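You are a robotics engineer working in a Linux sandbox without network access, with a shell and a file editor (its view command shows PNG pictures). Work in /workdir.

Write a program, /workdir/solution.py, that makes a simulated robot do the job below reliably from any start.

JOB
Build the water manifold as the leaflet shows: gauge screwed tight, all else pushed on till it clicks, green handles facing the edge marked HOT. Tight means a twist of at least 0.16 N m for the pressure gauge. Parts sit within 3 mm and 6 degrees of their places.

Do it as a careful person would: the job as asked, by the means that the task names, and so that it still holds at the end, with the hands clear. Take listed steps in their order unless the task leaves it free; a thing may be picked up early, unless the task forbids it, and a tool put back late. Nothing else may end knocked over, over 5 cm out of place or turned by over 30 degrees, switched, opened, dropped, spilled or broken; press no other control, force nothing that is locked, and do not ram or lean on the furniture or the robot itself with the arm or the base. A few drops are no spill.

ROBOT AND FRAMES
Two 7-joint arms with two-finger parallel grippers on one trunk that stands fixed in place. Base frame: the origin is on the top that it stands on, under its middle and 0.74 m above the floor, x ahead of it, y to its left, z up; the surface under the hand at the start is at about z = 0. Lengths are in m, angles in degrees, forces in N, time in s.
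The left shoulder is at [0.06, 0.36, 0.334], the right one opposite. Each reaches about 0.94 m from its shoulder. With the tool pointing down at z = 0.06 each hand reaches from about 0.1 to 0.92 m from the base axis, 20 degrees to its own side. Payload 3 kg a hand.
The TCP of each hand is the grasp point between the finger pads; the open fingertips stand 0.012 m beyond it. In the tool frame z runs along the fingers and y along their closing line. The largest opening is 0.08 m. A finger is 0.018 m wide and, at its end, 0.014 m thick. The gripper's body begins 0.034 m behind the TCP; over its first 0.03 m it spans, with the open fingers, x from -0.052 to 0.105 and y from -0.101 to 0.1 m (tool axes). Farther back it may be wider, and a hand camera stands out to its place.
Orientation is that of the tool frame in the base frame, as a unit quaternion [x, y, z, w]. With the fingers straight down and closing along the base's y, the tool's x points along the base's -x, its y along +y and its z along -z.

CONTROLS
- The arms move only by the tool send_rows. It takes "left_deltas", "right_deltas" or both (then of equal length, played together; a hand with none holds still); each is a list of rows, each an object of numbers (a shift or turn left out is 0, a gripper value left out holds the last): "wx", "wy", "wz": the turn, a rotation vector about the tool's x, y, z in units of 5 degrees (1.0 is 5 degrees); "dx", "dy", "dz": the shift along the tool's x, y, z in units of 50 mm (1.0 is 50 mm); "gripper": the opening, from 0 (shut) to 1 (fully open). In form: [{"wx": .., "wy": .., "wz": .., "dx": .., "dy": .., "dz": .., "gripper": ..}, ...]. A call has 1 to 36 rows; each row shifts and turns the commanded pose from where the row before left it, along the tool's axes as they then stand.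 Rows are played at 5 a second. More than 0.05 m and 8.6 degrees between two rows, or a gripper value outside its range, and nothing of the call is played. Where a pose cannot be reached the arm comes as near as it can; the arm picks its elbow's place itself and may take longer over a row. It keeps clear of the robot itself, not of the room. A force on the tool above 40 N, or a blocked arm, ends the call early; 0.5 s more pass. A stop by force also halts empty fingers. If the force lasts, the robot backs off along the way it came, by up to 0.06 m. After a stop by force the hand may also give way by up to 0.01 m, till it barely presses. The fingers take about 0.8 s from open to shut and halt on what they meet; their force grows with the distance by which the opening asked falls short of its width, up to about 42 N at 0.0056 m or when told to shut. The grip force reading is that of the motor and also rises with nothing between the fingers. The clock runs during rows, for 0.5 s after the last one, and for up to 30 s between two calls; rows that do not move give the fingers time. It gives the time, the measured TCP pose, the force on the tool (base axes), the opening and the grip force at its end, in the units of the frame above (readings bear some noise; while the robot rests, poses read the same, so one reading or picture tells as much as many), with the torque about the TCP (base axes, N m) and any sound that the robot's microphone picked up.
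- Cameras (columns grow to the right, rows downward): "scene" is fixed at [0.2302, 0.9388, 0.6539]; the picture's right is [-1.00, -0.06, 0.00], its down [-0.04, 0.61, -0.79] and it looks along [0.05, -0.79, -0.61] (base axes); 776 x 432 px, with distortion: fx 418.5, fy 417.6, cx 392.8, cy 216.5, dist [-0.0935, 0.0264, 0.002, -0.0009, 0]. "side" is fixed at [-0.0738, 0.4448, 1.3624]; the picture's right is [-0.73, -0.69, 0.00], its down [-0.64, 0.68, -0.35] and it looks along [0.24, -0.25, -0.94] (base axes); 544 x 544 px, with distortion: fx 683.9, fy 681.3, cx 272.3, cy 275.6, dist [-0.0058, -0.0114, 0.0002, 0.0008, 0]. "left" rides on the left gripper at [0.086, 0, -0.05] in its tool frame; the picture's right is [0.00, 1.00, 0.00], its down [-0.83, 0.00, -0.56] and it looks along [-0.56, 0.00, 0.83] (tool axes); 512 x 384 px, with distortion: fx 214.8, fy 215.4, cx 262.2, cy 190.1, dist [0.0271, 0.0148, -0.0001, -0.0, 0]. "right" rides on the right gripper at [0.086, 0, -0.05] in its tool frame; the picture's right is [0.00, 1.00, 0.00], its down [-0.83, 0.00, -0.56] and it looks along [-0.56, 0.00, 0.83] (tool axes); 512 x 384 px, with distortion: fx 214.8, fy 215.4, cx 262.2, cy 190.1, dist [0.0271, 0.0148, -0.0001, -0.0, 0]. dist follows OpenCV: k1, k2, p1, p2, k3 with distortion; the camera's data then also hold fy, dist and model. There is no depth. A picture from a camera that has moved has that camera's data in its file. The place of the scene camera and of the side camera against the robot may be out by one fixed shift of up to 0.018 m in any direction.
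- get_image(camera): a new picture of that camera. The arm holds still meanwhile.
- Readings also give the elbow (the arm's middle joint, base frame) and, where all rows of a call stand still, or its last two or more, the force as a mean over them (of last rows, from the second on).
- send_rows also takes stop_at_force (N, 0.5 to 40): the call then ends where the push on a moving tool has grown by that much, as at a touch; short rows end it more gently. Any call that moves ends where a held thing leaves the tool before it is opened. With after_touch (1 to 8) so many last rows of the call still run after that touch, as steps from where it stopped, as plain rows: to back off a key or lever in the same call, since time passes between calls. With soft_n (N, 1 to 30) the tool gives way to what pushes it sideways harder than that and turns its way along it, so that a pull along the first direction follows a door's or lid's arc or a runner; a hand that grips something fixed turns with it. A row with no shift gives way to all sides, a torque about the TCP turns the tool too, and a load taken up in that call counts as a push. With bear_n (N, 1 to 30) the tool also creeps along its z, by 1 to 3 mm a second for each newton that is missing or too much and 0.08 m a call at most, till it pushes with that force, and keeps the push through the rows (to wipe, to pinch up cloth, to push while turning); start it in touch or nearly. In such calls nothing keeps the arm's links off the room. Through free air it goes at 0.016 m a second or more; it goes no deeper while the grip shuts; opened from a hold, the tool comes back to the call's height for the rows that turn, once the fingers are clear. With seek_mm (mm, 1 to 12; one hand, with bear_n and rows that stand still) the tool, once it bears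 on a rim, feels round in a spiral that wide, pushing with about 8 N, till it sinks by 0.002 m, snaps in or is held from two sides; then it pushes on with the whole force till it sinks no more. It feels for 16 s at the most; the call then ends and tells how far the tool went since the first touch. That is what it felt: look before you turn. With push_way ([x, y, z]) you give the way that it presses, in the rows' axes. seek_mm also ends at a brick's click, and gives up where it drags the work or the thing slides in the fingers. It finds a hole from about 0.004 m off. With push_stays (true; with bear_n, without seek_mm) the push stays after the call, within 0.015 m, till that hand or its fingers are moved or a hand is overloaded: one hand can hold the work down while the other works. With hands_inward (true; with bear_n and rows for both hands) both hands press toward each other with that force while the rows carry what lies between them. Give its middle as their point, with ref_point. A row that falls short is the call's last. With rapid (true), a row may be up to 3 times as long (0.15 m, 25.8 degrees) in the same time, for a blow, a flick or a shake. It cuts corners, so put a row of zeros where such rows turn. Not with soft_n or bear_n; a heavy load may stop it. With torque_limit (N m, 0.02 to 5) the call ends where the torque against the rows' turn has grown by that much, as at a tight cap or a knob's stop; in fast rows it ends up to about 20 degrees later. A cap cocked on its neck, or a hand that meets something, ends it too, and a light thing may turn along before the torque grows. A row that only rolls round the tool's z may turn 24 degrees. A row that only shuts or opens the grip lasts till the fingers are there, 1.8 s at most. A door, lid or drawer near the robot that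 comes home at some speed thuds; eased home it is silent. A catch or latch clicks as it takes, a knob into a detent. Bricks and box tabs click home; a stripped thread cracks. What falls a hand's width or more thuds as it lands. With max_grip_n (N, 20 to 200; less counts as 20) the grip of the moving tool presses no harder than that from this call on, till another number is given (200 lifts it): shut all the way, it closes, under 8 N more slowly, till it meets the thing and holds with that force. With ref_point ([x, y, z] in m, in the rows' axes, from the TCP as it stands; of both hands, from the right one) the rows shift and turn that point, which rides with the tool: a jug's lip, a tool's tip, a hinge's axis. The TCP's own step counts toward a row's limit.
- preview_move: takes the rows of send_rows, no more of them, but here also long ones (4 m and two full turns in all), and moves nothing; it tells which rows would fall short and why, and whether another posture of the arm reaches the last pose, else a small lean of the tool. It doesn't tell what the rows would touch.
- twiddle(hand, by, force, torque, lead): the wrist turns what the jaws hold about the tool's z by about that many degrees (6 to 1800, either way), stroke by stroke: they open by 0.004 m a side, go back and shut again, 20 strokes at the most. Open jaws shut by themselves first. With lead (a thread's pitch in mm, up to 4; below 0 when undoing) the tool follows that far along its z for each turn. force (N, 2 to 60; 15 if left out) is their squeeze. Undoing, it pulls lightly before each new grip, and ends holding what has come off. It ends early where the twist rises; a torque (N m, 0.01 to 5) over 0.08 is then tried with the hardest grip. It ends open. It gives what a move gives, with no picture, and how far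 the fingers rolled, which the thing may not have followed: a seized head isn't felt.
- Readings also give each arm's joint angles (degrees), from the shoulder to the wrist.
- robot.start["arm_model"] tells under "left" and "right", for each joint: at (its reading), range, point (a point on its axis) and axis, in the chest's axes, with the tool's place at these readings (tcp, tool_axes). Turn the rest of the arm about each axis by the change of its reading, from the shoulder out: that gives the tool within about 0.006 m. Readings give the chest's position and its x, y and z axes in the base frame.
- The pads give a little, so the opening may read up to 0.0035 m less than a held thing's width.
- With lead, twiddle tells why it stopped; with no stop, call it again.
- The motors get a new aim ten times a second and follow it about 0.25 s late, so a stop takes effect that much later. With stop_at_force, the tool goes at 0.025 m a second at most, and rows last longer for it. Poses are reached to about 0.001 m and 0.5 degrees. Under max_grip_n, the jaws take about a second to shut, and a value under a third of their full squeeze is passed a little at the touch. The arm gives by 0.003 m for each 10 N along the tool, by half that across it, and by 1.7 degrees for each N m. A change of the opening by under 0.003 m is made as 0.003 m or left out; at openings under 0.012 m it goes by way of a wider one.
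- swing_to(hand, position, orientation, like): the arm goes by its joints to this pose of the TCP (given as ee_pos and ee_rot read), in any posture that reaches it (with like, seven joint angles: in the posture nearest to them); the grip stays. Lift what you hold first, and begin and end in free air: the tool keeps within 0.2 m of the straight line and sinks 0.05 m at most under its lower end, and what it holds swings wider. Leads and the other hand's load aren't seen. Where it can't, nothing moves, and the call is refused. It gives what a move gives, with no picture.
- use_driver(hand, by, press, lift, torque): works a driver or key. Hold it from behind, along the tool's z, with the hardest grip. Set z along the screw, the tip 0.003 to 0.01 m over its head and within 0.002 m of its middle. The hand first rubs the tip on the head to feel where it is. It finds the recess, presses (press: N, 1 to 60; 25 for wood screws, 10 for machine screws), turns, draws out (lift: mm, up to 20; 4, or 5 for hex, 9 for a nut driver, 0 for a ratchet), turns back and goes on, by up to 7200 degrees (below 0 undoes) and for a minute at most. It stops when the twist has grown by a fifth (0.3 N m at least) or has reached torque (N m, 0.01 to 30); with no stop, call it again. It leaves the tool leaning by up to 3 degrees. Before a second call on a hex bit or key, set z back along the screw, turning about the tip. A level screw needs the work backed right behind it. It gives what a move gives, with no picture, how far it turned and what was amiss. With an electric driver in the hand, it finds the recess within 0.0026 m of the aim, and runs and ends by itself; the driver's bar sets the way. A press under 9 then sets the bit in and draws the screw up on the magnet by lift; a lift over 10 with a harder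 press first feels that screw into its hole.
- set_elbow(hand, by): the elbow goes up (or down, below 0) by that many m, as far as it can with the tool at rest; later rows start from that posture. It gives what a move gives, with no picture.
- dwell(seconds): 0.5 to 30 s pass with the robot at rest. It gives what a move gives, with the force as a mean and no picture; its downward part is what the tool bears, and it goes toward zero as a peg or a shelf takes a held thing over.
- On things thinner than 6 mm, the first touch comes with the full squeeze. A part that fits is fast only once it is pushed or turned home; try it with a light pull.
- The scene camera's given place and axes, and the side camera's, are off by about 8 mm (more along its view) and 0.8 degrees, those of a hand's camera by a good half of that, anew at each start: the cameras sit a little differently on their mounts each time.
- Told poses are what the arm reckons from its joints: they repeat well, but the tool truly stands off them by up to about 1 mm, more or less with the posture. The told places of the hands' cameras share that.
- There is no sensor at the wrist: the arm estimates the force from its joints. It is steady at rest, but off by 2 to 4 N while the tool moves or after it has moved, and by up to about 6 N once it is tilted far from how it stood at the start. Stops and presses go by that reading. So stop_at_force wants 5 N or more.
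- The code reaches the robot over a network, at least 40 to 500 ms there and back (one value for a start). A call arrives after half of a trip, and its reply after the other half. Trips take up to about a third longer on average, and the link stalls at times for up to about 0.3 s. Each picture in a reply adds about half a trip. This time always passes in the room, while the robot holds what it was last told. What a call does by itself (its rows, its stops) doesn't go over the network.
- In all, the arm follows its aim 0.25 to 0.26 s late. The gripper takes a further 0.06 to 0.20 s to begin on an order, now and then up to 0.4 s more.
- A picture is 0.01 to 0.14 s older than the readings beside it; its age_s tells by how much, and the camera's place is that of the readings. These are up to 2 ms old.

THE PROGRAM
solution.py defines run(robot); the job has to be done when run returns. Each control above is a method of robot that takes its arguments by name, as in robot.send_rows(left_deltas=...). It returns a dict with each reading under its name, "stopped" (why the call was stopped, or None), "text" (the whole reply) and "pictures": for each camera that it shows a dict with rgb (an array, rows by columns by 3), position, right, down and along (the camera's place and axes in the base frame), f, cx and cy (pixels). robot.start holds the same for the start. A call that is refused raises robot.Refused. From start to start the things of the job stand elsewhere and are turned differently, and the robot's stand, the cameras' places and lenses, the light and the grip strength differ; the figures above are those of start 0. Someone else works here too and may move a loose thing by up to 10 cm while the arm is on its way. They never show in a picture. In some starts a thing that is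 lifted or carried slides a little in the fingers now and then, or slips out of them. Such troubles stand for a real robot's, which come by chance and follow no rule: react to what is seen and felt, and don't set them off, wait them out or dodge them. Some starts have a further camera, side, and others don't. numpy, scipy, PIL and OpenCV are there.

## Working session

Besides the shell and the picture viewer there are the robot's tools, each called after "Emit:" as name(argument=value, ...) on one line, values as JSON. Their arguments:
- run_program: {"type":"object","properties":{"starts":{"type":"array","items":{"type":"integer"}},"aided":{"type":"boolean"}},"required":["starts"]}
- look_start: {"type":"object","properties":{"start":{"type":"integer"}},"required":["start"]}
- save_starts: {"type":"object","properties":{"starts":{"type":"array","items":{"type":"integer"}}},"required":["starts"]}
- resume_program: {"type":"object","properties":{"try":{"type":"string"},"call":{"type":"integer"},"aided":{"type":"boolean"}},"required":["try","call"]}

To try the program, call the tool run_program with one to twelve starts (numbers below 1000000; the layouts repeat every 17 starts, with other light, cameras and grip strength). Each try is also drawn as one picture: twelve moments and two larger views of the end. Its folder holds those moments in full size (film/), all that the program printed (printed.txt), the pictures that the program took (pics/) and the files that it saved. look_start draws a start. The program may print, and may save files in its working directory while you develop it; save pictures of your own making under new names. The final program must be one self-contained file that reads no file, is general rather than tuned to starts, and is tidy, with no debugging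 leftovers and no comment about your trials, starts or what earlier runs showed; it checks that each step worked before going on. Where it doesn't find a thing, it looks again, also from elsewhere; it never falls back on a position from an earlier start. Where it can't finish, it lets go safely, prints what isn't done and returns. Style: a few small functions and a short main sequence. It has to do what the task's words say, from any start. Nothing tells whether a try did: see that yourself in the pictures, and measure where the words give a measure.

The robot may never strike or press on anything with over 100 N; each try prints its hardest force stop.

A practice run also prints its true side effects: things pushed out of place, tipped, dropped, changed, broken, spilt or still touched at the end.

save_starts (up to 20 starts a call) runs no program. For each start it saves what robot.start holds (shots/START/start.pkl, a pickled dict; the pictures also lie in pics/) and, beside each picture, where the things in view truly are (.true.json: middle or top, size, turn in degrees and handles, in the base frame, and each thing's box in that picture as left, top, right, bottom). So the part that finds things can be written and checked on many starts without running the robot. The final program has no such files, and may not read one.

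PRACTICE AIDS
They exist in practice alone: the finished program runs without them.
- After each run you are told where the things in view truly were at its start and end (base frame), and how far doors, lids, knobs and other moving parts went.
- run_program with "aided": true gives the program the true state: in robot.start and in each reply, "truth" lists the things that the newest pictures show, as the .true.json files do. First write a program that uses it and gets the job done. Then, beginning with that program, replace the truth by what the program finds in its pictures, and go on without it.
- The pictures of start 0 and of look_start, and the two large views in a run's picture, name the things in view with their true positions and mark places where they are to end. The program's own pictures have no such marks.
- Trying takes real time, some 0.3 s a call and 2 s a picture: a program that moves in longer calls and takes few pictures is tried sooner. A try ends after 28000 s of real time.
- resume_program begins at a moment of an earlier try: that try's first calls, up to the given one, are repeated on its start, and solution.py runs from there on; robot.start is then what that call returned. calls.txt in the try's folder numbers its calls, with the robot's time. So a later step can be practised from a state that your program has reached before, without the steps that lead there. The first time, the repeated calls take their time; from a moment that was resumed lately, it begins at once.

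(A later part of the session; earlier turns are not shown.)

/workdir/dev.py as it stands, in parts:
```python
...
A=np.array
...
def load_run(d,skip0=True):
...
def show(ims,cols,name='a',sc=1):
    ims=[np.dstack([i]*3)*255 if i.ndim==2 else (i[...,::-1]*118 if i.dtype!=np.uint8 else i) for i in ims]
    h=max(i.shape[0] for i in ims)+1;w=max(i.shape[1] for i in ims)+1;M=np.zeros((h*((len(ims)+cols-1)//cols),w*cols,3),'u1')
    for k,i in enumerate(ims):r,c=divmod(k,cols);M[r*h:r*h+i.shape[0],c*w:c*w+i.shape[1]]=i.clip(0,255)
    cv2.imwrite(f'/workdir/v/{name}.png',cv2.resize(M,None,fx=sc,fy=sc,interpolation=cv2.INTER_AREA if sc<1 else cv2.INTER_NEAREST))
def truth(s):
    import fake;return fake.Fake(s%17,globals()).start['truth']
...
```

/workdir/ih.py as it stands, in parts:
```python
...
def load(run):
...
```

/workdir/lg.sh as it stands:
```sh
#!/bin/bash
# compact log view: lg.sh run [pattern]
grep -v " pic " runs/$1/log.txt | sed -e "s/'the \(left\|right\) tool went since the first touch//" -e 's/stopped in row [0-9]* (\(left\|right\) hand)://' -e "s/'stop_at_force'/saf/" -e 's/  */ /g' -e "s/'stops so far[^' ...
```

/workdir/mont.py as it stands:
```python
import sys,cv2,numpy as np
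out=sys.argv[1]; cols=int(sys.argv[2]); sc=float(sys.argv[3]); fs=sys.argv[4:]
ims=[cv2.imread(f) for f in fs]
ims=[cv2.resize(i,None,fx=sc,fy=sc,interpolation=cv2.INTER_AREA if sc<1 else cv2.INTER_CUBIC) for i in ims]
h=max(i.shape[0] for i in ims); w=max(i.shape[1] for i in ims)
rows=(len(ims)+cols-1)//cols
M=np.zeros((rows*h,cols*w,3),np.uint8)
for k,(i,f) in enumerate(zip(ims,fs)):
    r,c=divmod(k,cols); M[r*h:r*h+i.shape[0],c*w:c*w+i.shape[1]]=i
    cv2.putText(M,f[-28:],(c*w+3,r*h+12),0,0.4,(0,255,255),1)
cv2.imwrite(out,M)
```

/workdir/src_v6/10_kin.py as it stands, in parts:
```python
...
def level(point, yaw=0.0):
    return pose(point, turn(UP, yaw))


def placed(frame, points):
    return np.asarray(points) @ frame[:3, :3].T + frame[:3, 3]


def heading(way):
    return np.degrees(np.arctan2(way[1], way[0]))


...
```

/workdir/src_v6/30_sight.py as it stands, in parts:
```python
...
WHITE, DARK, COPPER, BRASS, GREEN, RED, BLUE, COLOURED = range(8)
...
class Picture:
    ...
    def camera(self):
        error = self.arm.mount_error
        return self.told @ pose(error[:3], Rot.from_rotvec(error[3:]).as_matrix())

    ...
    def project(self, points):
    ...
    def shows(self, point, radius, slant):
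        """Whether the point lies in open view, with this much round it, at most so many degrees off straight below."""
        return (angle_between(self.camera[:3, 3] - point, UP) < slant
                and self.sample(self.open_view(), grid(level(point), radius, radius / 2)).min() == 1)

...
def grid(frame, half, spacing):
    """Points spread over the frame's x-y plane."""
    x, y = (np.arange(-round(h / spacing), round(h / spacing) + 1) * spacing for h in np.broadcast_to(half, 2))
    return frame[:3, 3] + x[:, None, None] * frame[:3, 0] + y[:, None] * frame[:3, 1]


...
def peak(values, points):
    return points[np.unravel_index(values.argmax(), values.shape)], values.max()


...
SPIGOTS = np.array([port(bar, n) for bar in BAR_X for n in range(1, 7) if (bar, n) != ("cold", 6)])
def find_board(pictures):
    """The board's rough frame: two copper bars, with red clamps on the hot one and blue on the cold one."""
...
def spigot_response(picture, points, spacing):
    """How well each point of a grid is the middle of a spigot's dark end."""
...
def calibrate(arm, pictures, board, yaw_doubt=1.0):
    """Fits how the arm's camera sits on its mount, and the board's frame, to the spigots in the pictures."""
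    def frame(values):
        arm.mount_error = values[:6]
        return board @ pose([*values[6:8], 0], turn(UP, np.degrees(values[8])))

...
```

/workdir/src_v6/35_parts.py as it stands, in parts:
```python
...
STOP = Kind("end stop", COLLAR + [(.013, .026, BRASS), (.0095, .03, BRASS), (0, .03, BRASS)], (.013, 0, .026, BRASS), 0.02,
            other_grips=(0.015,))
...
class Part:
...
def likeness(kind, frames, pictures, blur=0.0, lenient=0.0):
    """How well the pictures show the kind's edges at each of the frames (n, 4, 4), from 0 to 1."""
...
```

```bash
cd /workdir && ./lg.sh 028_start44 . 170 | awk '/stick/{c=1} c==1' | grep -v -E "TREE|OFF|frames|odd" | awk '/fit .* valve/{exit} {print}' | grep -v -E "send . t[0-9]|g0\.[0-9]" | sed -n '1,120p'
```

```text
## stick left arrestor
## hover arrestor 0.397 [ 0.3 -0.193 0. ] | est [ 298.4 -194.1 0. ] 90.0 true arrestor [ 300. -195. 53.] -98.0 0
129 send l {saf: 12} t393 [ 298.2 -193.9 87.1] F [-2.7 0.5 -2.2] w 0.038 0.0 
131 send l {saf: 12} t397 [ 297.9 -193.7 142.4] F [-2.2 0. -3.6] w 0.0215 35.1 
## shift arrestor 3.0 0.0 0.329 0.304
## shift arrestor 0.0 -1.0 0.324 0.313
## load arrestor SLID TRUE [ 1.2 -1. -1.3] tilt 29
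## shift arrestor 0.5 0.0 0.335 0.332
## shift arrestor 0.0 -0.5 0.327 0.324
## load arrestor TRUE [ 1.6 -0.8 2.3] tilt 29
150 send l {saf: 12} t423 [191.2 400.1 88.9] F [-2.8 0.7 -3.1] w 0.0213 35.3 
151 send l {saf: 12} t426 [200.1 433.9 89.2] F [-2.3 0.7 -3.5] w 0.0213 35.0 
153 send l {saf: 24} t430 [198.8 429.8 139.2] F [-2.7 1. -3. ] w 0.0213 34.6 
## followed [0.167 0.469 0. ] 0.338 | est [192.6 482. 0. ] 90.0 true end stop [193. 482. 15.] -86.0 0
## TROUBLE the hand cannot bring the arrestor where it should go 
## shift arrestor -0.5 -0.0 0.477 0.474
## shift arrestor 0.0 0.0 0.464 0.464
## load arrestor TRUE [-0.2 -0.4 3. ] tilt 0
## put down [ 0.3 -0.193 0. ] 0.059
174 send l {saf: 12} t467 [ 298.5 -192.9 119.6] F [ 1.6 -0.9 -2.3] w 0.0213 34.9 
175 send l {saf: 6} t469 [ 298.5 -193. 102.9] F [-1.6 0. -0.4] w 0.0213 34.9 [' FORCE']
176 send l {'bear_n': 8, 'seek_mm': 4} t475 [ 297.2 -195.5 87.1] F [-2.8 0.2 -0.1] w 0.0213 35.0 [: [-0.0013, -0.0022, -0.0159]', ' it sank and bears again, or is held fr
178 send l {saf: 24} t480 [ 297.6 -195. 156.9] F [-2.1 -0.2 -1.1] w 0.0384 0.1 
## followed [ 0.3 -0.193 0. ] 0.427 | est [ 297.9 -194.4 0. ] 90.0 true arrestor [ 299. -195. 53.] -99.0 0
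## TROUBLE the end stop is not where it was 
## rough end stop 0.356 [0.166 0.471 0.013] 0.0
## found end stop 0.389 mid [166.2 471.1 13. ] axis [0. 0. 1.] x [1. 0. 0.]
## found end stop 0.31 mid [166.7 472.3 20.7] axis [0.34 0.7 0.63] x [ 0.32 0.55 -0.77]
## found end stop 0.309 mid [166.5 471.5 18.1] axis [0.41 0.83 0.38] x [ 0.04 0.4 -0.91]
## found end stop 0.305 mid [165.5 468.9 15.5] axis [0.47 0.88 0.03] x [ 0.01 0.03 -1. ]
## hover end stop 0.265 [0.166 0.471 0. ] | est [166.2 470.7 0. ] 90.0 true end stop [167. 470. 15.] -111.0 0
211 send l {saf: 12} t598 [166.1 471.1 19.7] F [-1.6 0.5 -1.3] w 0.0423 0.1 
213 send l {saf: 12} t602 [166.3 470.1 89.4] F [ 0.1 0.8 -0.6] w 0.0264 35.3 
## fit left end stop on hot port 6
## shift end stop -0.5 -0.0 0.511 0.469
## load end stop TRUE [ 0.1 -0.9 0.6] tilt 0
228 send l {saf: 12} t621 [266.5 46.3 103.2] F [-1. -0.8 -0.4] w 0.0264 34.7 
## pushed True [ 0.556 -0.567 0.3 ]
236 send l {saf: 24} t632 [266.9 45.6 132.7] F [ 0.4 -2.2 -1.1] w 0.0423 0.1 
## stick right arrestor
## hover arrestor 0.477 [ 0.298 -0.194 0. ] | est [ 297.9 -194.8 0. ] 90.0 true arrestor [ 299. -195. 53.] -99.0 0
245 send r {saf: 12} t679 [ 298. -194.9 86.8] F [-1.2 -1.2 -0.1] w 0.0377 0.2 
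247 send r {saf: 12} t683 [ 298. -195.5 141.8] F [-2.1 -1.2 -2.5] w 0.0213 35.3 
## shift arrestor 1.0 0.0 0.389 0.378
## shift arrestor 0.0 0.0 0.379 0.379
## load arrestor TRUE [ 0.8 -0.7 -1.3] tilt 30
261 send r {saf: 12} t704 [253.1 453.3 85.3] F [-2.2 0.5 -1.1] w 0.0213 35.4 
262 send r {saf: 12} t707 [217.2 453.3 84.9] F [-1.6 -0.6 -1.7] w 0.0213 34.8 
264 send r {saf: 24} t710 [221.6 453.1 134.9] F [-1.4 -0.7 -2.1] w 0.0213 35.3 
## TROUBLE the end stop is not where it was 
## shift arrestor -1.5 -0.0 0.505 0.486
## shift arrestor 0.0 -0.5 0.504 0.497
## load arrestor TRUE [ 2. -0.1 -0.1] tilt 0
## put down [ 0.3 -0.193 0. ] 0.081
280 send r {saf: 12} t730 [ 300. -193.2 116.6] F [-1.1 -0.1 -1.3] w 0.0213 35.3 
281 send r {saf: 6} t732 [ 300.4 -192.9 106.5] F [-1.4 -0.5 -0.5] w 0.0213 34.7 [' FORCE']
282 send r {'bear_n': 8, 'seek_mm': 4} t744 [ 297.3 -193.2 86.7] F [-1.7 -0.5 -0.1] w 0.0213 35.4 [: [-0.0034, -0.0004, -0.02]', ' it sank and bears again, or is held fro
284 send r {saf: 24} t749 [ 297. -193.3 156.7] F [-1.7 -0.3 -2.4] w 0.0384 0.0 
## followed [ 0.3 -0.193 0. ] 0.451 | est [ 298.2 -192.9 0. ] 90.0 true arrestor [ 299. -194. 53.] -101.0 0
## rough end stop 0.279 [ 0.414 -0.1 0.034] 75.535
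## found end stop 0.134 mid [ 373.8 -132.7 53.9] axis [ 0.27 0.96 -0.03] x [-0.01 -0.02 -1. ]
## found end stop 0.119 mid [377.6 -57.5 56.3] axis [ 0.16 -0.98 -0.1 ] x [-0.02 0.1 -1. ]
## found end stop 0.119 mid [ 370.6 -138.8 54.2] axis [-0.45 -0.84 0.31] x [-0.15 -0.27 -0.95]
## found end stop 0.118 mid [ 377.4 -103.4 60.8] axis [-0.82 -0.18 0.55] x [-0.51 -0.19 -0.84]
## rough end stop 0.263 [ 0.336 -0.08 0.054] 37.725
## found end stop 0.119 mid [ 327.1 -123.9 55.1] axis [-0.02 0.96 0.27] x [-0.06 0.27 -0.96]
## found end stop 0.118 mid [346.5 -50. 76.1] axis [ 0.1 -0.97 -0.22] x [-0.04 0.22 -0.97]
## found end stop 0.111 mid [ 290.4 -114. 76.1] axis [ 0.25 0.97 -0.01] x [-0. -0.01 -1. ]
## found end stop 0.11 mid [347.6 -50.2 75.6] axis [-0.12 0.94 0.33] x [-0.06 0.32 -0.94]
## rough end stop 0.255 [ 0.337 -0.083 0.055] 79.31
## rough end stop 0.253 [ 0.339 -0.085 0.053] 74.743
## rough end stop 0.248 [ 0.408 -0.109 0.053] 84.257
## rough end stop 0.241 [ 0.407 -0.105 0.052] 80.386
## rough end stop 0.281 [0.161 0.055 0.056] 95.141
## found end stop 0.132 mid [209.4 58.8 37.5] axis [ 1. -0.01 0.05] x [ 0.05 -0. -1. ]
## found end stop 0.093 mid [204.2 30.6 35.4] axis [ 0.92 0.07 -0.39] x [-0.39 -0. -0.92]
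## rough end stop 0.206 [0.389 0.145 0.038] 30.988
## found end stop 0.186 mid [335.3 106.2 38.1] axis [-0.07 0.76 0.65] x [-0.1 0.64 -0.76]
## found end stop 0.174 mid [335.6 108. 36.8] axis [-0.1 0.74 0.66] x [-0.4 0.58 -0.71]
## found end stop 0.126 mid [335.9 120.3 36.2] axis [-0.14 -0.69 0.71] x [-0.36 -0.64 -0.68]
## found end stop 0.121 mid [333.6 95.4 34.5] axis [-0.75 0.65 0.13] x [-0.1 0.09 -0.99]
## rough end stop 0.206 [0.162 0.058 0.033] 88.391
## rough end stop 0.2 [0.339 0.168 0.028] 44.324
## rough end stop 0.188 [0.344 0.028 0.08 ] 123.115
## rough end stop 0.173 [0.331 0.048 0.034] 110.347
## rough end stop 0.416 [0.163 0.486 0.013] 0.0
## found end stop 0.422 mid [162.8 487. 13. ] axis [0. 0. 1.] x [1. 0. 0.]
## found end stop 0.303 mid [165.1 484.8 11.1] axis [-0.99 0.12 0.06] x [-0.06 0.02 -1. ]
## found end stop 0.303 mid [161.9 484.8 14.2] axis [0.45 0.89 0.02] x [ 0.01 0.02 -1. ]
## found end stop 0.302 mid [159.5 486.4 9.5] axis [ 0.86 -0.51 0.04] x [ 0.04 -0.02 -1. ]
## hover end stop 0.37 [0.163 0.487 0. ] | est [162.4 486.4 0. ] 90.0 true end stop [164. 486. 15.] -88.0 0
368 send l {saf: 12} t1000 [162.6 486.9 20.3] F [-2.2 -1.8 0.1] w 0.0423 0.1 
370 send l {saf: 12} t1004 [162.8 486.3 89.9] F [-1.6 2.1 -1.3] w 0.0263 34.5 
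## fit left end stop on hot port 3
## shift end stop 0.5 0.0 0.444 0.42
## load end stop TRUE [-0.4 -0.8 0.2] tilt 0
392 send l {saf: 12} t1040 [266.1 220. 103.3] F [-1.9 0.2 -0.1] w 0.0263 35.2 
## pushed True [ 1.087 -0.195 0.002]
400 send l {saf: 24} t1052 [267.4 219.9 132.9] F [-0.4 0. -0.6] w 0.0423 0.1 
## hover valve 0.437 [ 0.43 -0.09 0. ] | est [429. -90.3 0. ] 250.2 true ed valve [425. -90. 30.] -112.0 0
408 send r {saf: 12} t1068 [429.5 -89.9 47.5] F [-0.8 -0.8 -1.1] w 0.0423 0.2 
410 send r {saf: 12} t1073 [429.1 -90.7 117.8] F [-0.1 0. -2. ] w 0.0259 35.5 
```

```bash
cd /workdir && ./lg.sh 028_start48 . 170 | grep -v -E "TREE|OFF|frames|odd" | grep -v -E "send . t[0-9]|g0\.[0-9]" | awk '/## found/{f++; if(f>1) next} !/## found/{f=0} /## rough/{r++; if(r>1) next} !/## rough/{r=0} {print}' | awk '/fit .* valve on cold/{exit} {print}' | sed -n '1,130p'
```

```text
## TROUBLE the right camera's pictures do not fit the board 
## TROUBLE the right camera's pictures do not fit the board 
## stock 18
## hover gauge 0.537 [ 0.37 -0.195 0.008] | est [ 369.2 -195.2 8. ] 90.0
## TROUBLE the arrestor is not where it was 
## rough arrestor 0.374 [ 0.3 -0.195 0.048] 0.0
## found arrestor 0.402 mid [ 299.5 -195. 48. ] axis [0. 0. 1.] x [1. 0. 0.]
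## hover gauge 0.541 [ 0.37 -0.195 0.008] | est [ 369.1 -195.3 8. ] 90.0
95 send l {saf: 12} t213 [ 369. -195. 46.6] F [-0.3 0.7 -1. ] w 0.0661 0.2 
97 send l {saf: 12} t218 [ 369.2 -194.4 101.3] F [ 0.2 0.9 -1.5] w 0.049 29.3 
## fit left gauge on cold port 6
## shift gauge 0.0 0.0 0.619 0.619
## load gauge 
103 send l {saf: 12} t227 [364.3 44.7 121.9] F [-0.2 0.9 -2.7] w 0.049 29.3 
104 send l {saf: 6} t229 [363. 44.1 112.3] F [ 0.1 -0.3 -0.2] w 0.049 28.8 [' FORCE']
105 send l {'bear_n': 8, 'seek_mm': 4} t234 [363. 44.1 112.3] F [ 0.6 0.7 -0.1] w 0.049 29.0 [: [0.0, 0.0, 0.0]', ' it sank and bears again, or is held from two sides']
TW None ['stopped', 'text', 'time_s', 'chest position', 'chest axes', 'fingers rolled', 'strokes', 'truth', 'pictures']
106 twid l {'by': 720, 'lead': 1.4, 'torque': 0.28} t277 [363. 44.2 109.2] F [ 0. 1.1 -1. ] w 0.0741 0.1 ['fingers rolled: 720.0', 'strokes: 5']
TW the twist at the wrist rose to the torque asked for ['stopped', 'text', 'time_s', 'chest position', 'chest axes', 'fingers rolled', 'strokes', 'truth', 'pictures']
107 twid l {'by': 1080, 'lead': 1.4, 'torque': 0.28} t340 [362.9 44.2 106.6] F [ 0.8 1.7 -0.9] w 0.0745 0.1 ['fingers rolled: 700.0', 'strokes: 6', 'stopped: the twist at
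108 send l g1.00 t341 [362.9 44.2 106.6] F [ 0.8 1.7 -0.9] w 0.0794 0.1 
109 send l {saf: 24} t344 [362.3 44. 146.7] F [ 0.7 1.1 -1.6] w 0.0794 0.1 
## hover end stop 0.358 [0.476 0.451 0. ] | est [475.8 451.2 0. ] 90.0
116 send l {saf: 12} t357 [475.7 451. 20.1] F [1.2 1.4 1.6] w 0.0414 0.0 
118 send l {saf: 12} t362 [475.3 450.6 89.4] F [-0.2 1.7 0.3] w 0.0266 28.9 
## fit left end stop on cold port 5
## shift end stop 1.0 0.0 0.319 0.308
## load end stop 
125 send l {saf: 12} t371 [363.5 102.8 102.9] F [-1.1 0.4 0.5] w 0.0266 29.5 
## pushed True [-0.854 -1.126 0.4 ]
133 send l {saf: 24} t384 [362.1 101.9 131.7] F [-1.1 -0.2 0.4] w 0.0426 0.1 
## hover end stop 0.0 [0.266 0.451 0. ] | est [265.5 451.5 0. ] 90.0
## TROUBLE the end stop is not where it was 
## rough end stop 0.242 [0.359 0.419 0.013] 0.0
## found end stop 0.266 mid [359.4 419. 13. ] axis [0. 0. 1.] x [1. 0. 0.]
## rough end stop 0.229 [0.361 0.417 0.016] 79.467
## found end stop 0.258 mid [359.6 419.1 13. ] axis [0. 0. 1.] x [1. 0. 0.]
## rough end stop 0.33 [0.358 0.416 0.012] 77.981
## found end stop 0.271 mid [359.3 418.8 13. ] axis [0. 0. 1.] x [1. 0. 0.]
## rough end stop 0.309 [0.36 0.419 0.017] 77.146
## found end stop 0.103 mid [289.8 -74.6 77.7] axis [-0.96 0.13 0.24] x [-0.23 0.08 -0.97]
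## rough end stop 0.33 [0.336 0.344 0.057] 63.93
## found end stop 0.104 mid [448.1 -76.3 76.6] axis [ 0.91 0.22 -0.34] x [-0.32 -0.12 -0.94]
## rough end stop 0.346 [ 0.421 -0.115 0.054] 93.295
## TROUBLE one end stop is nowhere to be seen 
## stick left arrestor
## hover arrestor 0.426 [ 0.299 -0.195 0. ] | est [ 298.7 -195.2 0. ] 90.0 true arrestor [ 300. -195. 53.] -98.0 0
363 send l {saf: 12} t1047 [ 298.8 -195.1 87.3] F [1.5 2.2 1.2] w 0.0384 0.0 
365 send l {saf: 12} t1052 [ 298.2 -195.5 142. ] F [ 0.9 2.9 -0.5] w 0.0213 28.8 
## shift arrestor -4.0 -0.0 0.345 0.336
## shift arrestor 0.0 1.5 0.347 0.337
## load arrestor TRUE [ 0.6 0.5 -0.3] tilt 30
385 send l {saf: 12} t1079 [107. 486.9 86. ] F [ 1.1 -2.6 -1.7] w 0.0213 29.0 
386 send l {saf: 12} t1083 [140.9 495.9 86.1] F [ 0.5 -2.4 -2.5] w 0.0213 28.9 
388 send l {saf: 24} t1086 [136.9 495.1 136.4] F [ 0.4 -1.6 -1.3] w 0.0213 29.5 
## followed [0.176 0.463 0. ] 0.329 | est [174.1 468.2 0. ] 90.0 true end stop [177. 463. 15.] -65.0 0
## shift arrestor -1.0 -0.0 0.441 0.434
## shift arrestor 0.0 1.0 0.434 0.428
## load arrestor TRUE [ 0.9 0.2 -0.1] tilt 0
## put down [ 0.302 -0.193 0. ] 0.17
411 send l {saf: 12} t1118 [ 301.9 -192.6 117.3] F [ 1.7 2.7 -0.1] w 0.0213 29.2 
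412 send l {saf: 6} t1120 [ 302.5 -193.2 106.9] F [0.5 4. 1.6] w 0.0213 29.1 [' FORCE']
413 send l {'bear_n': 8, 'seek_mm': 4} t1137 [ 301.1 -195.6 101.3] F [0.2 0.3 9.4] w 0.0213 29.3 [: [-0.0016, -0.0022, -0.0056]']
## TROUBLE the arrestor does not go into its rack 
414 send l {saf: 24} t1140 [ 301.3 -193.1 147.4] F [ 1.5 2.2 -0.7] w 0.0213 29.3 
## shift arrestor -2.0 -0.0 0.345 0.3
## shift arrestor 0.0 3.0 0.348 0.291
## load arrestor TRUE [0.7 0. 1.2] tilt 2
## put down [ 0.486 -0.23 0. ] 0.17
421 send l {saf: 12} t1150 [ 485.8 -229.8 97.4] F [ 0.5 3. -0.2] w 0.0213 28.4 
422 send l {saf: 6} t1153 [ 485.6 -229.8 86.6] F [0.4 1.2 0.8] w 0.0213 28.8 [' FORCE']
424 send l {saf: 24} t1158 [ 485.3 -229.6 156.6] F [1.1 2.1 0.4] w 0.0384 0.1 
## followed [ 0.486 -0.23 0. ] 0.312 | est [ 485.6 -229.3 0. ] 90.0 true arrestor [ 485. -231. 53.] -59.0 0
## rough end stop 0.255 [ 0.448 -0.05 0.04 ] 124.659
## found end stop 0.095 mid [415.5 -91.8 10. ] axis [ 0.07 0.99 -0.08] x [-0.01 -0.08 -1. ]
## rough end stop 0.246 [ 0.447 -0.049 0.035] 84.326
## found end stop 0.121 mid [448.3 -45.9 47.2] axis [ 0.9 -0.29 0.33] x [ 0.32 -0.1 -0.94]
## rough end stop 0.409 [0.179 0.463 0.013] 0.0
## found end stop 0.402 mid [177.4 463.5 13. ] axis [0. 0. 1.] x [1. 0. 0.]
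## rough end stop 0.363 [0.359 0.418 0.013] 0.0
## found end stop 0.268 mid [359.4 418.9 13. ] axis [0. 0. 1.] x [1. 0. 0.]
## rough end stop 0.331 [0.359 0.417 0.017] 84.524
## found end stop 0.322 mid [359.6 418.9 13. ] axis [0. 0. 1.] x [1. 0. 0.]
## hover end stop 0.382 [0.36 0.419 0. ] | est [359.8 418.5 0. ] 90.0 true end stop [359. 419. 15.] -77.0 0
560 send r {saf: 12} t1557 [359.7 418.1 20.4] F [ 0.7 -1.3 0.2] w 0.0422 0.1 
562 send r {saf: 12} t1563 [359.9 418.3 90.3] F [-0.2 0.1 -0.5] w 0.0262 29.0 
## fit right end stop on hot port 3
## shift end stop -0.5 -0.0 0.418 0.411
## load end stop TRUE [ 0.2 -0.1 0. ] tilt 0
575 send r {saf: 12} t1579 [268. 218.5 103.6] F [ 0.9 0. -0.3] w 0.0262 28.8 
## pushed True [-0.86 -0.074 0.099]
584 send r {saf: 24} t1593 [266.9 218.6 132.8] F [ 1.3 -0.6 0. ] w 0.0422 0.2 
## hover end stop 0.353 [0.177 0.463 0. ] | est [178. 463.6 0. ] 90.0 true end stop [177. 463. 15.] -65.0 0
593 send l {saf: 12} t1614 [177.9 463.4 19.9] F [ 1.5 2. -0.4] w 0.0426 0.1 
595 send l {saf: 12} t1619 [177.9 463.5 89.9] F [ 0.5 1.1 -0.8] w 0.0262 28.8 
## fit left end stop on hot port 6
## shift end stop -0.5 -0.0 0.46 0.442
## load end stop TRUE [1.3 1.3 0.3] tilt 0
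608 send l {saf: 12} t1638 [267.5 45.5 103. ] F [ 2. 1.3 -1.4] w 0.0262 29.8 
## pushed True [-1.785 -1.393 0.1 ]
616 send l {saf: 24} t1650 [265.8 44.1 131.6] F [ 2.2 1.8 -1.8] w 0.0422 0.0 
## hover valve 0.411 [ 0.434 -0.089 -0. ] | est [434.2 -88.8 -0. ] 240.1 true ed valve [429. -86. 30.] -122.0 0
623 send r {saf: 12} t1665 [434.1 -88.7 48.5] F [ 0.2 -0.1 0.6] w 0.0422 0.1 
625 send r {saf: 12} t1670 [433.7 -88.3 118.3] F [-0.3 -0.5 -2.2] w 0.0258 29.6 
```

```bash
cd /workdir && ls runs/028_start48/pics/*.png | sed -n 1,60p | xargs -n1 basename | tr '\n' ' '; P=runs/028_start48/pics; python mont.py v/a.png 3 0.85 $(ls $P/*_right.png | sed -n 2,7p)
```

```text
000_left.png 000_right.png 000_scene.png 000_side.png 003_right.png 006_right.png 008_right.png 011_right.png 013_right.png 015_right.png 020_right.png 022_right.png 024_right.png 027_right.png 029_right.png 036_right.png 041_right.png 045_right.png 047_right.png 050_right.png 055_left.png 057_left.png 061_left.png 066_left.png 069_left.png 071_left.png 074_left.png 081_left.png 083_left.png 087_left.png 090_left.png 096_left.png 1002_left.png 1015_left.png 101_left.png 1026_left.png 1039_left.png 1052_left.png 1065_left.png 107_left.png 1083_left.png 116_left.png 126_left.png 141_left.png 152_left.png 168_left.png 173_left.png 177_left.png 181_left.png 184_left.png 186_left.png 189_left.png 193_left.png 195_left.png 197_left.png 200_left.png 202_left.png 205_left.png 210_right.png 212_right.png 
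```

View /workdir/v/a.png

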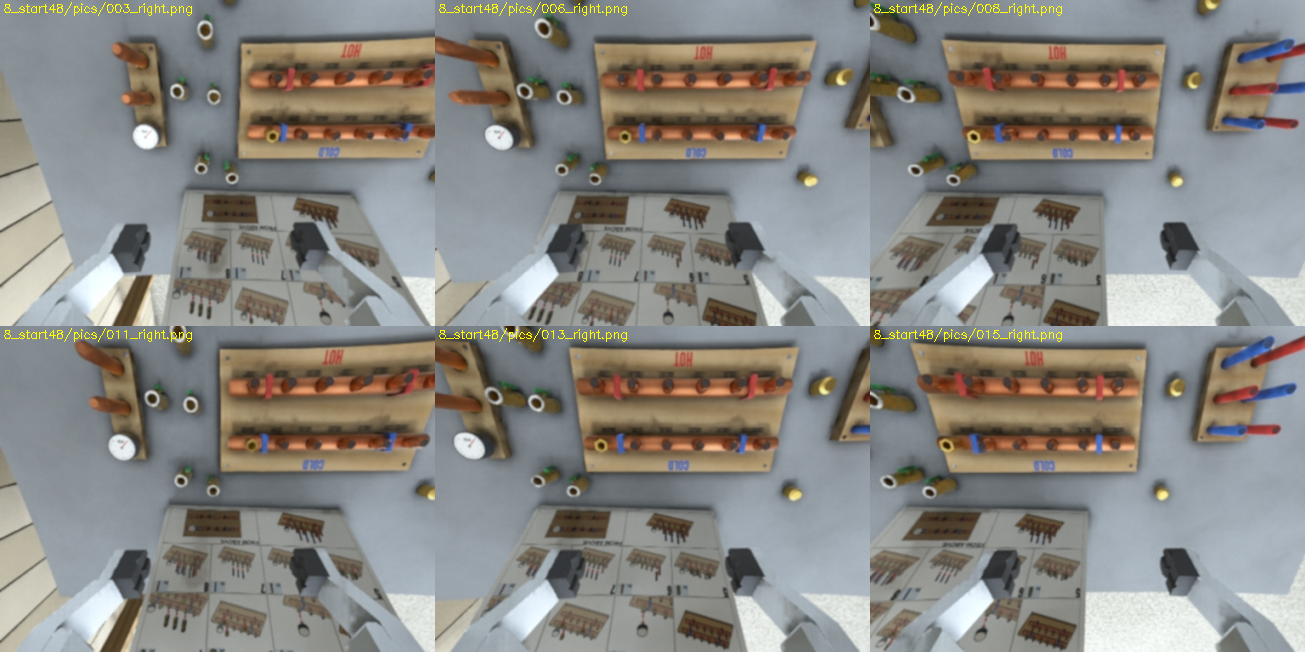

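```bash
cd /workdir && cat > t23.py <<'E'
from dev import *
import dev,sys
def note(*a,**k):pass
dev.note=note
import builtins
arms,P=load_run('runs/028_start48')
P.sort(key=lambda p:int(p.name.split('/')[-1].split('_')[0]))
ls=dev.least_squares
def spy(*a,**k):
    f=ls(*a,**k);print('   n',len(f.fun),'med',np.median(np.abs(f.fun)).round(2),f.x[:3]*1e3,np.degrees(f.x[3:6]),f.x[6:8]*1e3);return f
dev.least_squares=spy
for k in (0,3,6):
    high=P[k:k+3];arms['right'].mount_error=np.zeros(6)
    b=find_board(high);print(b[:3,3],heading(b[:3,0]))
    try:print(calibrate(arms['right'],high,b)[:3,3])
    except Trouble as t:print(t)
E
python t23.py
```

```text
[0.309 0.183 0.   ] 0.0
   n 41 med 0.21 [ 0.011  1.484 -2.728] [-0.144  0.545  0.024] [10.733  4.926]
   n 39 med 0.16 [-0.01   1.38  -2.661] [-0.128  0.54   0.017] [10.573  4.811]
   n 39 med 0.17 [ 0.055  1.565 -3.394] [-0.115  0.419 -0.037] [10.377  4.279]
the right camera's pictures do not fit the board
[0.312 0.183 0.   ] 0.0
   n 29 med 0.34 [-0.301  0.942 -3.445] [ 0.381  0.25  -0.45 ] [3.223 1.663]
   n 29 med 0.27 [-0.27   1.169 -4.023] [ 0.312  0.235 -0.385] [3.669 2.144]
   n 29 med 0.14 [-0.169  1.677 -5.212] [-0.019  0.289 -0.152] [5.842 3.537]
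the right camera's pictures do not fit the board
[0.309 0.183 0.   ] 0.0
   n 45 med 0.13 [-0.263  1.119 -2.652] [-0.01   0.605  0.051] [9.44 5.05]
   n 45 med 0.13 [-0.201  1.084 -2.617] [-0.018  0.601  0.065] [9.496 5.076]
   n 45 med 0.14 [-0.193  1.209 -3.067] [-0.007  0.531  0.04 ] [9.41  4.759]
[0.318 0.188 0.   ]
```

```bash
cd /workdir && cat > t24.py <<'E'
from dev import *
import dev,sys
def note(*a,**k):pass
dev.note=note
arms,P=load_run('runs/028_start48')
P.sort(key=lambda p:int(p.name.split('/')[-1].split('_')[0]))
board=calibrate(arms['right'],P[6:13],find_board(P[6:9]))
print(arms['right'].mount_error, board[:3,3])
for p in P[:16]:
    r=[]
    for at in placed(board,SPIGOTS):
        if p.shows(at,.008,55):
            pts=grid(level(at),.013,.0002);m,v=peak(spigot_response(p,pts,.0002)[42:-42,42:-42],pts[42:-42,42:-42]);r.append('%.2f/%.1f'%(v,norm(m-at)*1e3))
    print(p.name[-13:],' '.join(r))
E
python t24.py
```

```text
[-0.    -0.002 -0.002  0.     0.016  0.003] [0.316 0.19  0.   ]
003_right.png 0.14/0.4 0.15/0.6 0.13/0.8 0.11/0.9 0.09/5.2 0.11/0.2 0.11/0.4 0.11/0.3
006_right.png 0.11/0.2 0.12/0.3 0.13/0.6 0.12/0.4 0.09/0.4 0.10/0.2 0.10/0.2 0.05/1.6 0.11/0.6 0.09/0.4 0.07/0.4
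008_right.png 0.11/0.6 0.10/1.2 0.10/1.0 0.12/0.0 0.10/0.2 0.10/0.6 0.10/0.6 0.10/0.3 0.09/0.6 0.10/0.2 0.06/0.3
011_right.png 0.16/0.2 0.12/0.6 0.13/0.6 0.11/0.4 0.10/0.4 0.08/0.0 0.10/6.5 0.12/0.8 0.11/0.6 0.10/0.4
013_right.png 0.12/0.3 0.08/0.3 0.11/0.2 0.08/0.6 0.09/0.9 0.09/0.6 0.10/0.2 0.08/0.4 0.10/0.6 0.09/0.4 0.09/0.7
015_right.png 0.09/0.4 0.09/0.6 0.10/0.9 0.11/0.8 0.10/0.8 0.11/0.4 0.10/0.2 0.09/1.2 0.09/0.6 0.10/0.2 0.03/6.5
020_right.png 0.13/0.0 0.16/0.2 0.15/0.2 0.12/0.2 0.07/1.3 0.10/0.3 0.11/0.2 0.10/0.4
022_right.png 0.11/0.2 0.11/0.2 0.13/0.4 0.13/0.2 0.11/0.2 0.10/1.1 0.09/0.2 0.06/4.9 0.11/0.3 0.10/0.2 0.08/0.6
024_right.png 0.11/0.0 0.11/0.6 0.11/0.8 0.11/0.4 0.10/0.2 0.09/0.4 0.09/0.6 0.09/0.8 0.09/0.6 0.09/0.7 0.07/0.9
027_right.png 0.23/0.0 0.18/0.2 0.16/0.2 0.15/0.2 0.16/0.2 0.14/0.6 0.16/6.4 0.20/0.0 0.19/0.0 0.16/0.2
029_right.png 0.25/0.3 0.19/0.2 0.16/0.2 0.15/0.4 0.17/0.3 0.17/4.4 0.19/0.6 0.17/0.3
036_right.png 0.12/0.2 0.19/0.3 0.14/0.4 0.13/0.2 0.11/0.3 0.13/0.2 0.17/6.5 0.22/0.3 0.20/0.2 0.16/0.3
041_right.png 0.19/0.2 0.19/0.3 0.16/0.3 0.20/0.2 0.16/0.3 0.16/0.0
045_right.png 0.14/0.2
047_right.png 0.19/0.4 0.16/0.6
050_right.png 
```

```bash
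cd /workdir && grep -n -A14 "end stop is not where" runs/028_start48/log.txt | head -30 | cut -c1-120; cat > t25.py <<'E'
from dev import *
import dev,sys
def note(*a,**k):pass
dev.note=note
arms,P=load_run('runs/028_start48')
P.sort(key=lambda p:int(p.name.split('/')[-1].split('_')[0]))
board=calibrate(arms['right'],P[6:13],find_board(P[6:9]))
calibrate(arms['left'],[p for p in P if 'left' in p.name][:4],board,.002)
part=Part(STOP,level(A([.3594,.419,0])))
ims=[]
for p in P:
    n=int(p.name.split('/')[-1].split('_')[0])
    if 165<n<640 and p.shows(part.middle,.01,60) and norm(p.camera[:3,3]-part.middle)<.27:
        s=likeness(STOP,part.frame[None],[p])[0];c=p.project(part.middle).round().astype(int)
        M=np.float32([[3,0,-(c[0]-30)*3],[0,3,-(c[1]-30)*3]])
        im=cv2.warpAffine(p.rgb,M,(180,180));m=cv2.warpAffine(p.colours[...,BRASS],M,(180,180))
        top=p.project(A([.3594,.419,.03])).round().astype(int)
        print(n,p.arm.hand,round(s,2),cv2.cvtColor(p.rgb[top[1]:top[1]+1,top[0]:top[0]+1],cv2.COLOR_RGB2HSV)[0,0])
        ims+=[im,m]
show(ims[:24],6)
E
python t25.py
```

```text
90:## TROUBLE the end stop is not where it was 
91-## TREE 16
92-143 pic 36 left
93-147 pic 37 left
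94-151 pic 38 left
95-## frames end stop 4648
96-## rough end stop 0.242 [0.359 0.419 0.013] 0.0
97-153 pic 39 left
98-155 pic 40 left
99-158 pic 41 left
100-## frames end stop 3081
101-## found end stop 0.266 mid [359.4 419.   13. ] axis [0. 0. 1.] x [1. 0. 0.]
102-## found end stop 0.229 mid [359.9 420.7  12.1] axis [ 0.26 -0.95  0.19] x [ 0.08 -0.18 -0.98]
103-## found end stop 0.22 mid [360.7 415.9  11.5] axis [0.73 0.66 0.19] x [ 0.18  0.09 -0.98]
104-## found end stop 0.219 mid [361.6 417.6  13.1] axis [-0.51  0.85  0.15] x [-0.05  0.15 -0.99]
168 left 0.37 [46.268  0.164  1.599]
173 left 0.33 [50.273  0.441  1.552]
177 left 0.09 [40.07   0.587  1.318]
181 left 0.34 [52.905  0.443  1.474]
184 left 0.29 [43.617  0.544  1.558]
186 left 0.3 [42.257  0.575  1.389]
189 left 0.21 [41.735  0.602  1.01 ]
200 left 0.28 [43.53   0.549  1.562]
202 left 0.29 [41.923  0.575  1.388]
205 left 0.2 [42.183  0.6    1.016]
245 left 0.51 [41.961  0.608  1.083]
254 left 0.3 [43.503  0.557  1.553]
256 left 0.29 [41.835  0.573  1.401]
259 left 0.21 [42.056  0.598  1.008]
285 left 0.34 [42.558  0.57   1.439]
288 left 0.4 [42.397  0.586  1.401]
291 left 0.28 [42.299  0.591  1.209]
523 left 0.37 [53.536  0.341  1.649]
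537 left 0.29 [43.647  0.546  1.559]
539 left 0.31 [42.211  0.576  1.402]
542 left 0.2 [41.797  0.609  0.996]
599 left 0.3 [47.231  0.475  1.613]
602 left 0.36 [41.745  0.597  1.043]
606 left 0.31 [43.67   0.565  1.488]
611 right 0.35 [41.646  0.578  1.413]
```

View /workdir/v/a.png

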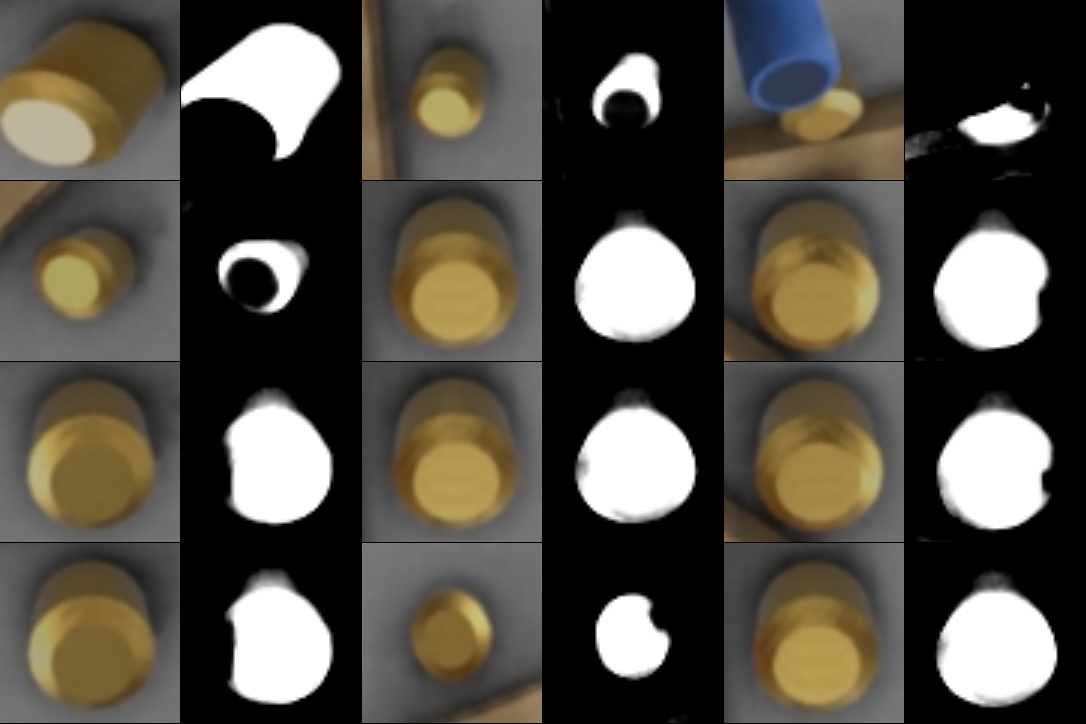

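```bash
cd /workdir && cat > t26.py <<'E'
import glob,re,pickle,numpy as np,collections
R=collections.defaultdict(list)
for d in sorted(glob.glob('runs/02[4-9]_*')+glob.glob('runs/0[3-9]*')):
    try:T=pickle.load(open(d+'/truth.pkl','rb'))
    except Exception:continue
    n=0;prev=''
    for l in open(d+'/log.txt'):
        m=re.match(r'(\d+) ',l)
        if m:n=int(m[1])
        m=re.match(r'## found (.*) ([\d.]+) mid \[(.*?)\] axis \[(.*?)\]',l)
        if m and not prev.startswith('## found'):
            mid=np.array(m[3].split(),float)/1e3
            ts=[t for k,_,tr in T if n-8<=k<=n+1 for t in tr if all(w in t['name'] for w in m[1].split())]
            dist=min([np.linalg.norm(np.array(t['centre'])-mid) for t in ts],default=9)
            R[m[1],dist<.02].append((float(m[2]),d[5:],n,mid.round(3).tolist()))
        prev=l
for k in sorted(R):
    v=sorted(R[k]);print(k,len(v),[x[0] for x in v[:12]] if k[1] else [x for x in v[-5:]])
E
python t26.py
```

```text
('arrestor', np.False_) 28 [(0.189, '026_start5', 459, [0.252, -0.188, 0.009]), (0.189, '026_start5', 985, [0.253, -0.191, 0.01]), (0.202, '026_start5', 536, [0.253, -0.19, 0.01]), (0.203, '026_start5', 1014, [0.252, -0.193, 0.01]), (0.206, '026_start5', 776, [0.253, -0.189, 0.011])]
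('arrestor', np.True_) 13 [0.158, 0.164, 0.173, 0.174, 0.178, 0.196, 0.226, 0.402, 0.416, 0.422, 0.424, 0.435]
('blue stub', np.False_) 15 [(0.2, '026_start6', 1055, [0.322, 0.564, 0.035]), (0.206, '026_start8', 1070, [0.331, 0.572, 0.024]), (0.313, '026_start8', 828, [0.266, 0.607, 0.013]), (0.313, '026_start8', 1412, [0.265, 0.608, 0.013]), (0.318, '026_start8', 479, [0.263, 0.609, 0.012])]
('blue stub', np.True_) 71 [0.149, 0.155, 0.155, 0.156, 0.16, 0.162, 0.162, 0.163, 0.164, 0.164, 0.165, 0.165]
('end stop', np.False_) 18 [(0.141, '025_start15', 534, [0.333, 0.083, 0.031]), (0.16, '028_start42', 344, [0.291, -0.213, 0.007]), (0.186, '028_start44', 341, [0.335, 0.106, 0.038]), (0.198, '025_start15', 217, [0.216, -0.189, 0.008]), (0.338, '026_start5', 98, [0.493, 0.378, 0.013])]
('end stop', np.True_) 21 [0.162, 0.258, 0.266, 0.268, 0.271, 0.322, 0.354, 0.389, 0.402, 0.422, 0.422, 0.427]
('red stub', np.True_) 2 [0.318, 0.611]
('valve', np.True_) 20 [0.407, 0.41, 0.416, 0.417, 0.418, 0.421, 0.423, 0.424, 0.425, 0.426, 0.428, 0.429]
```

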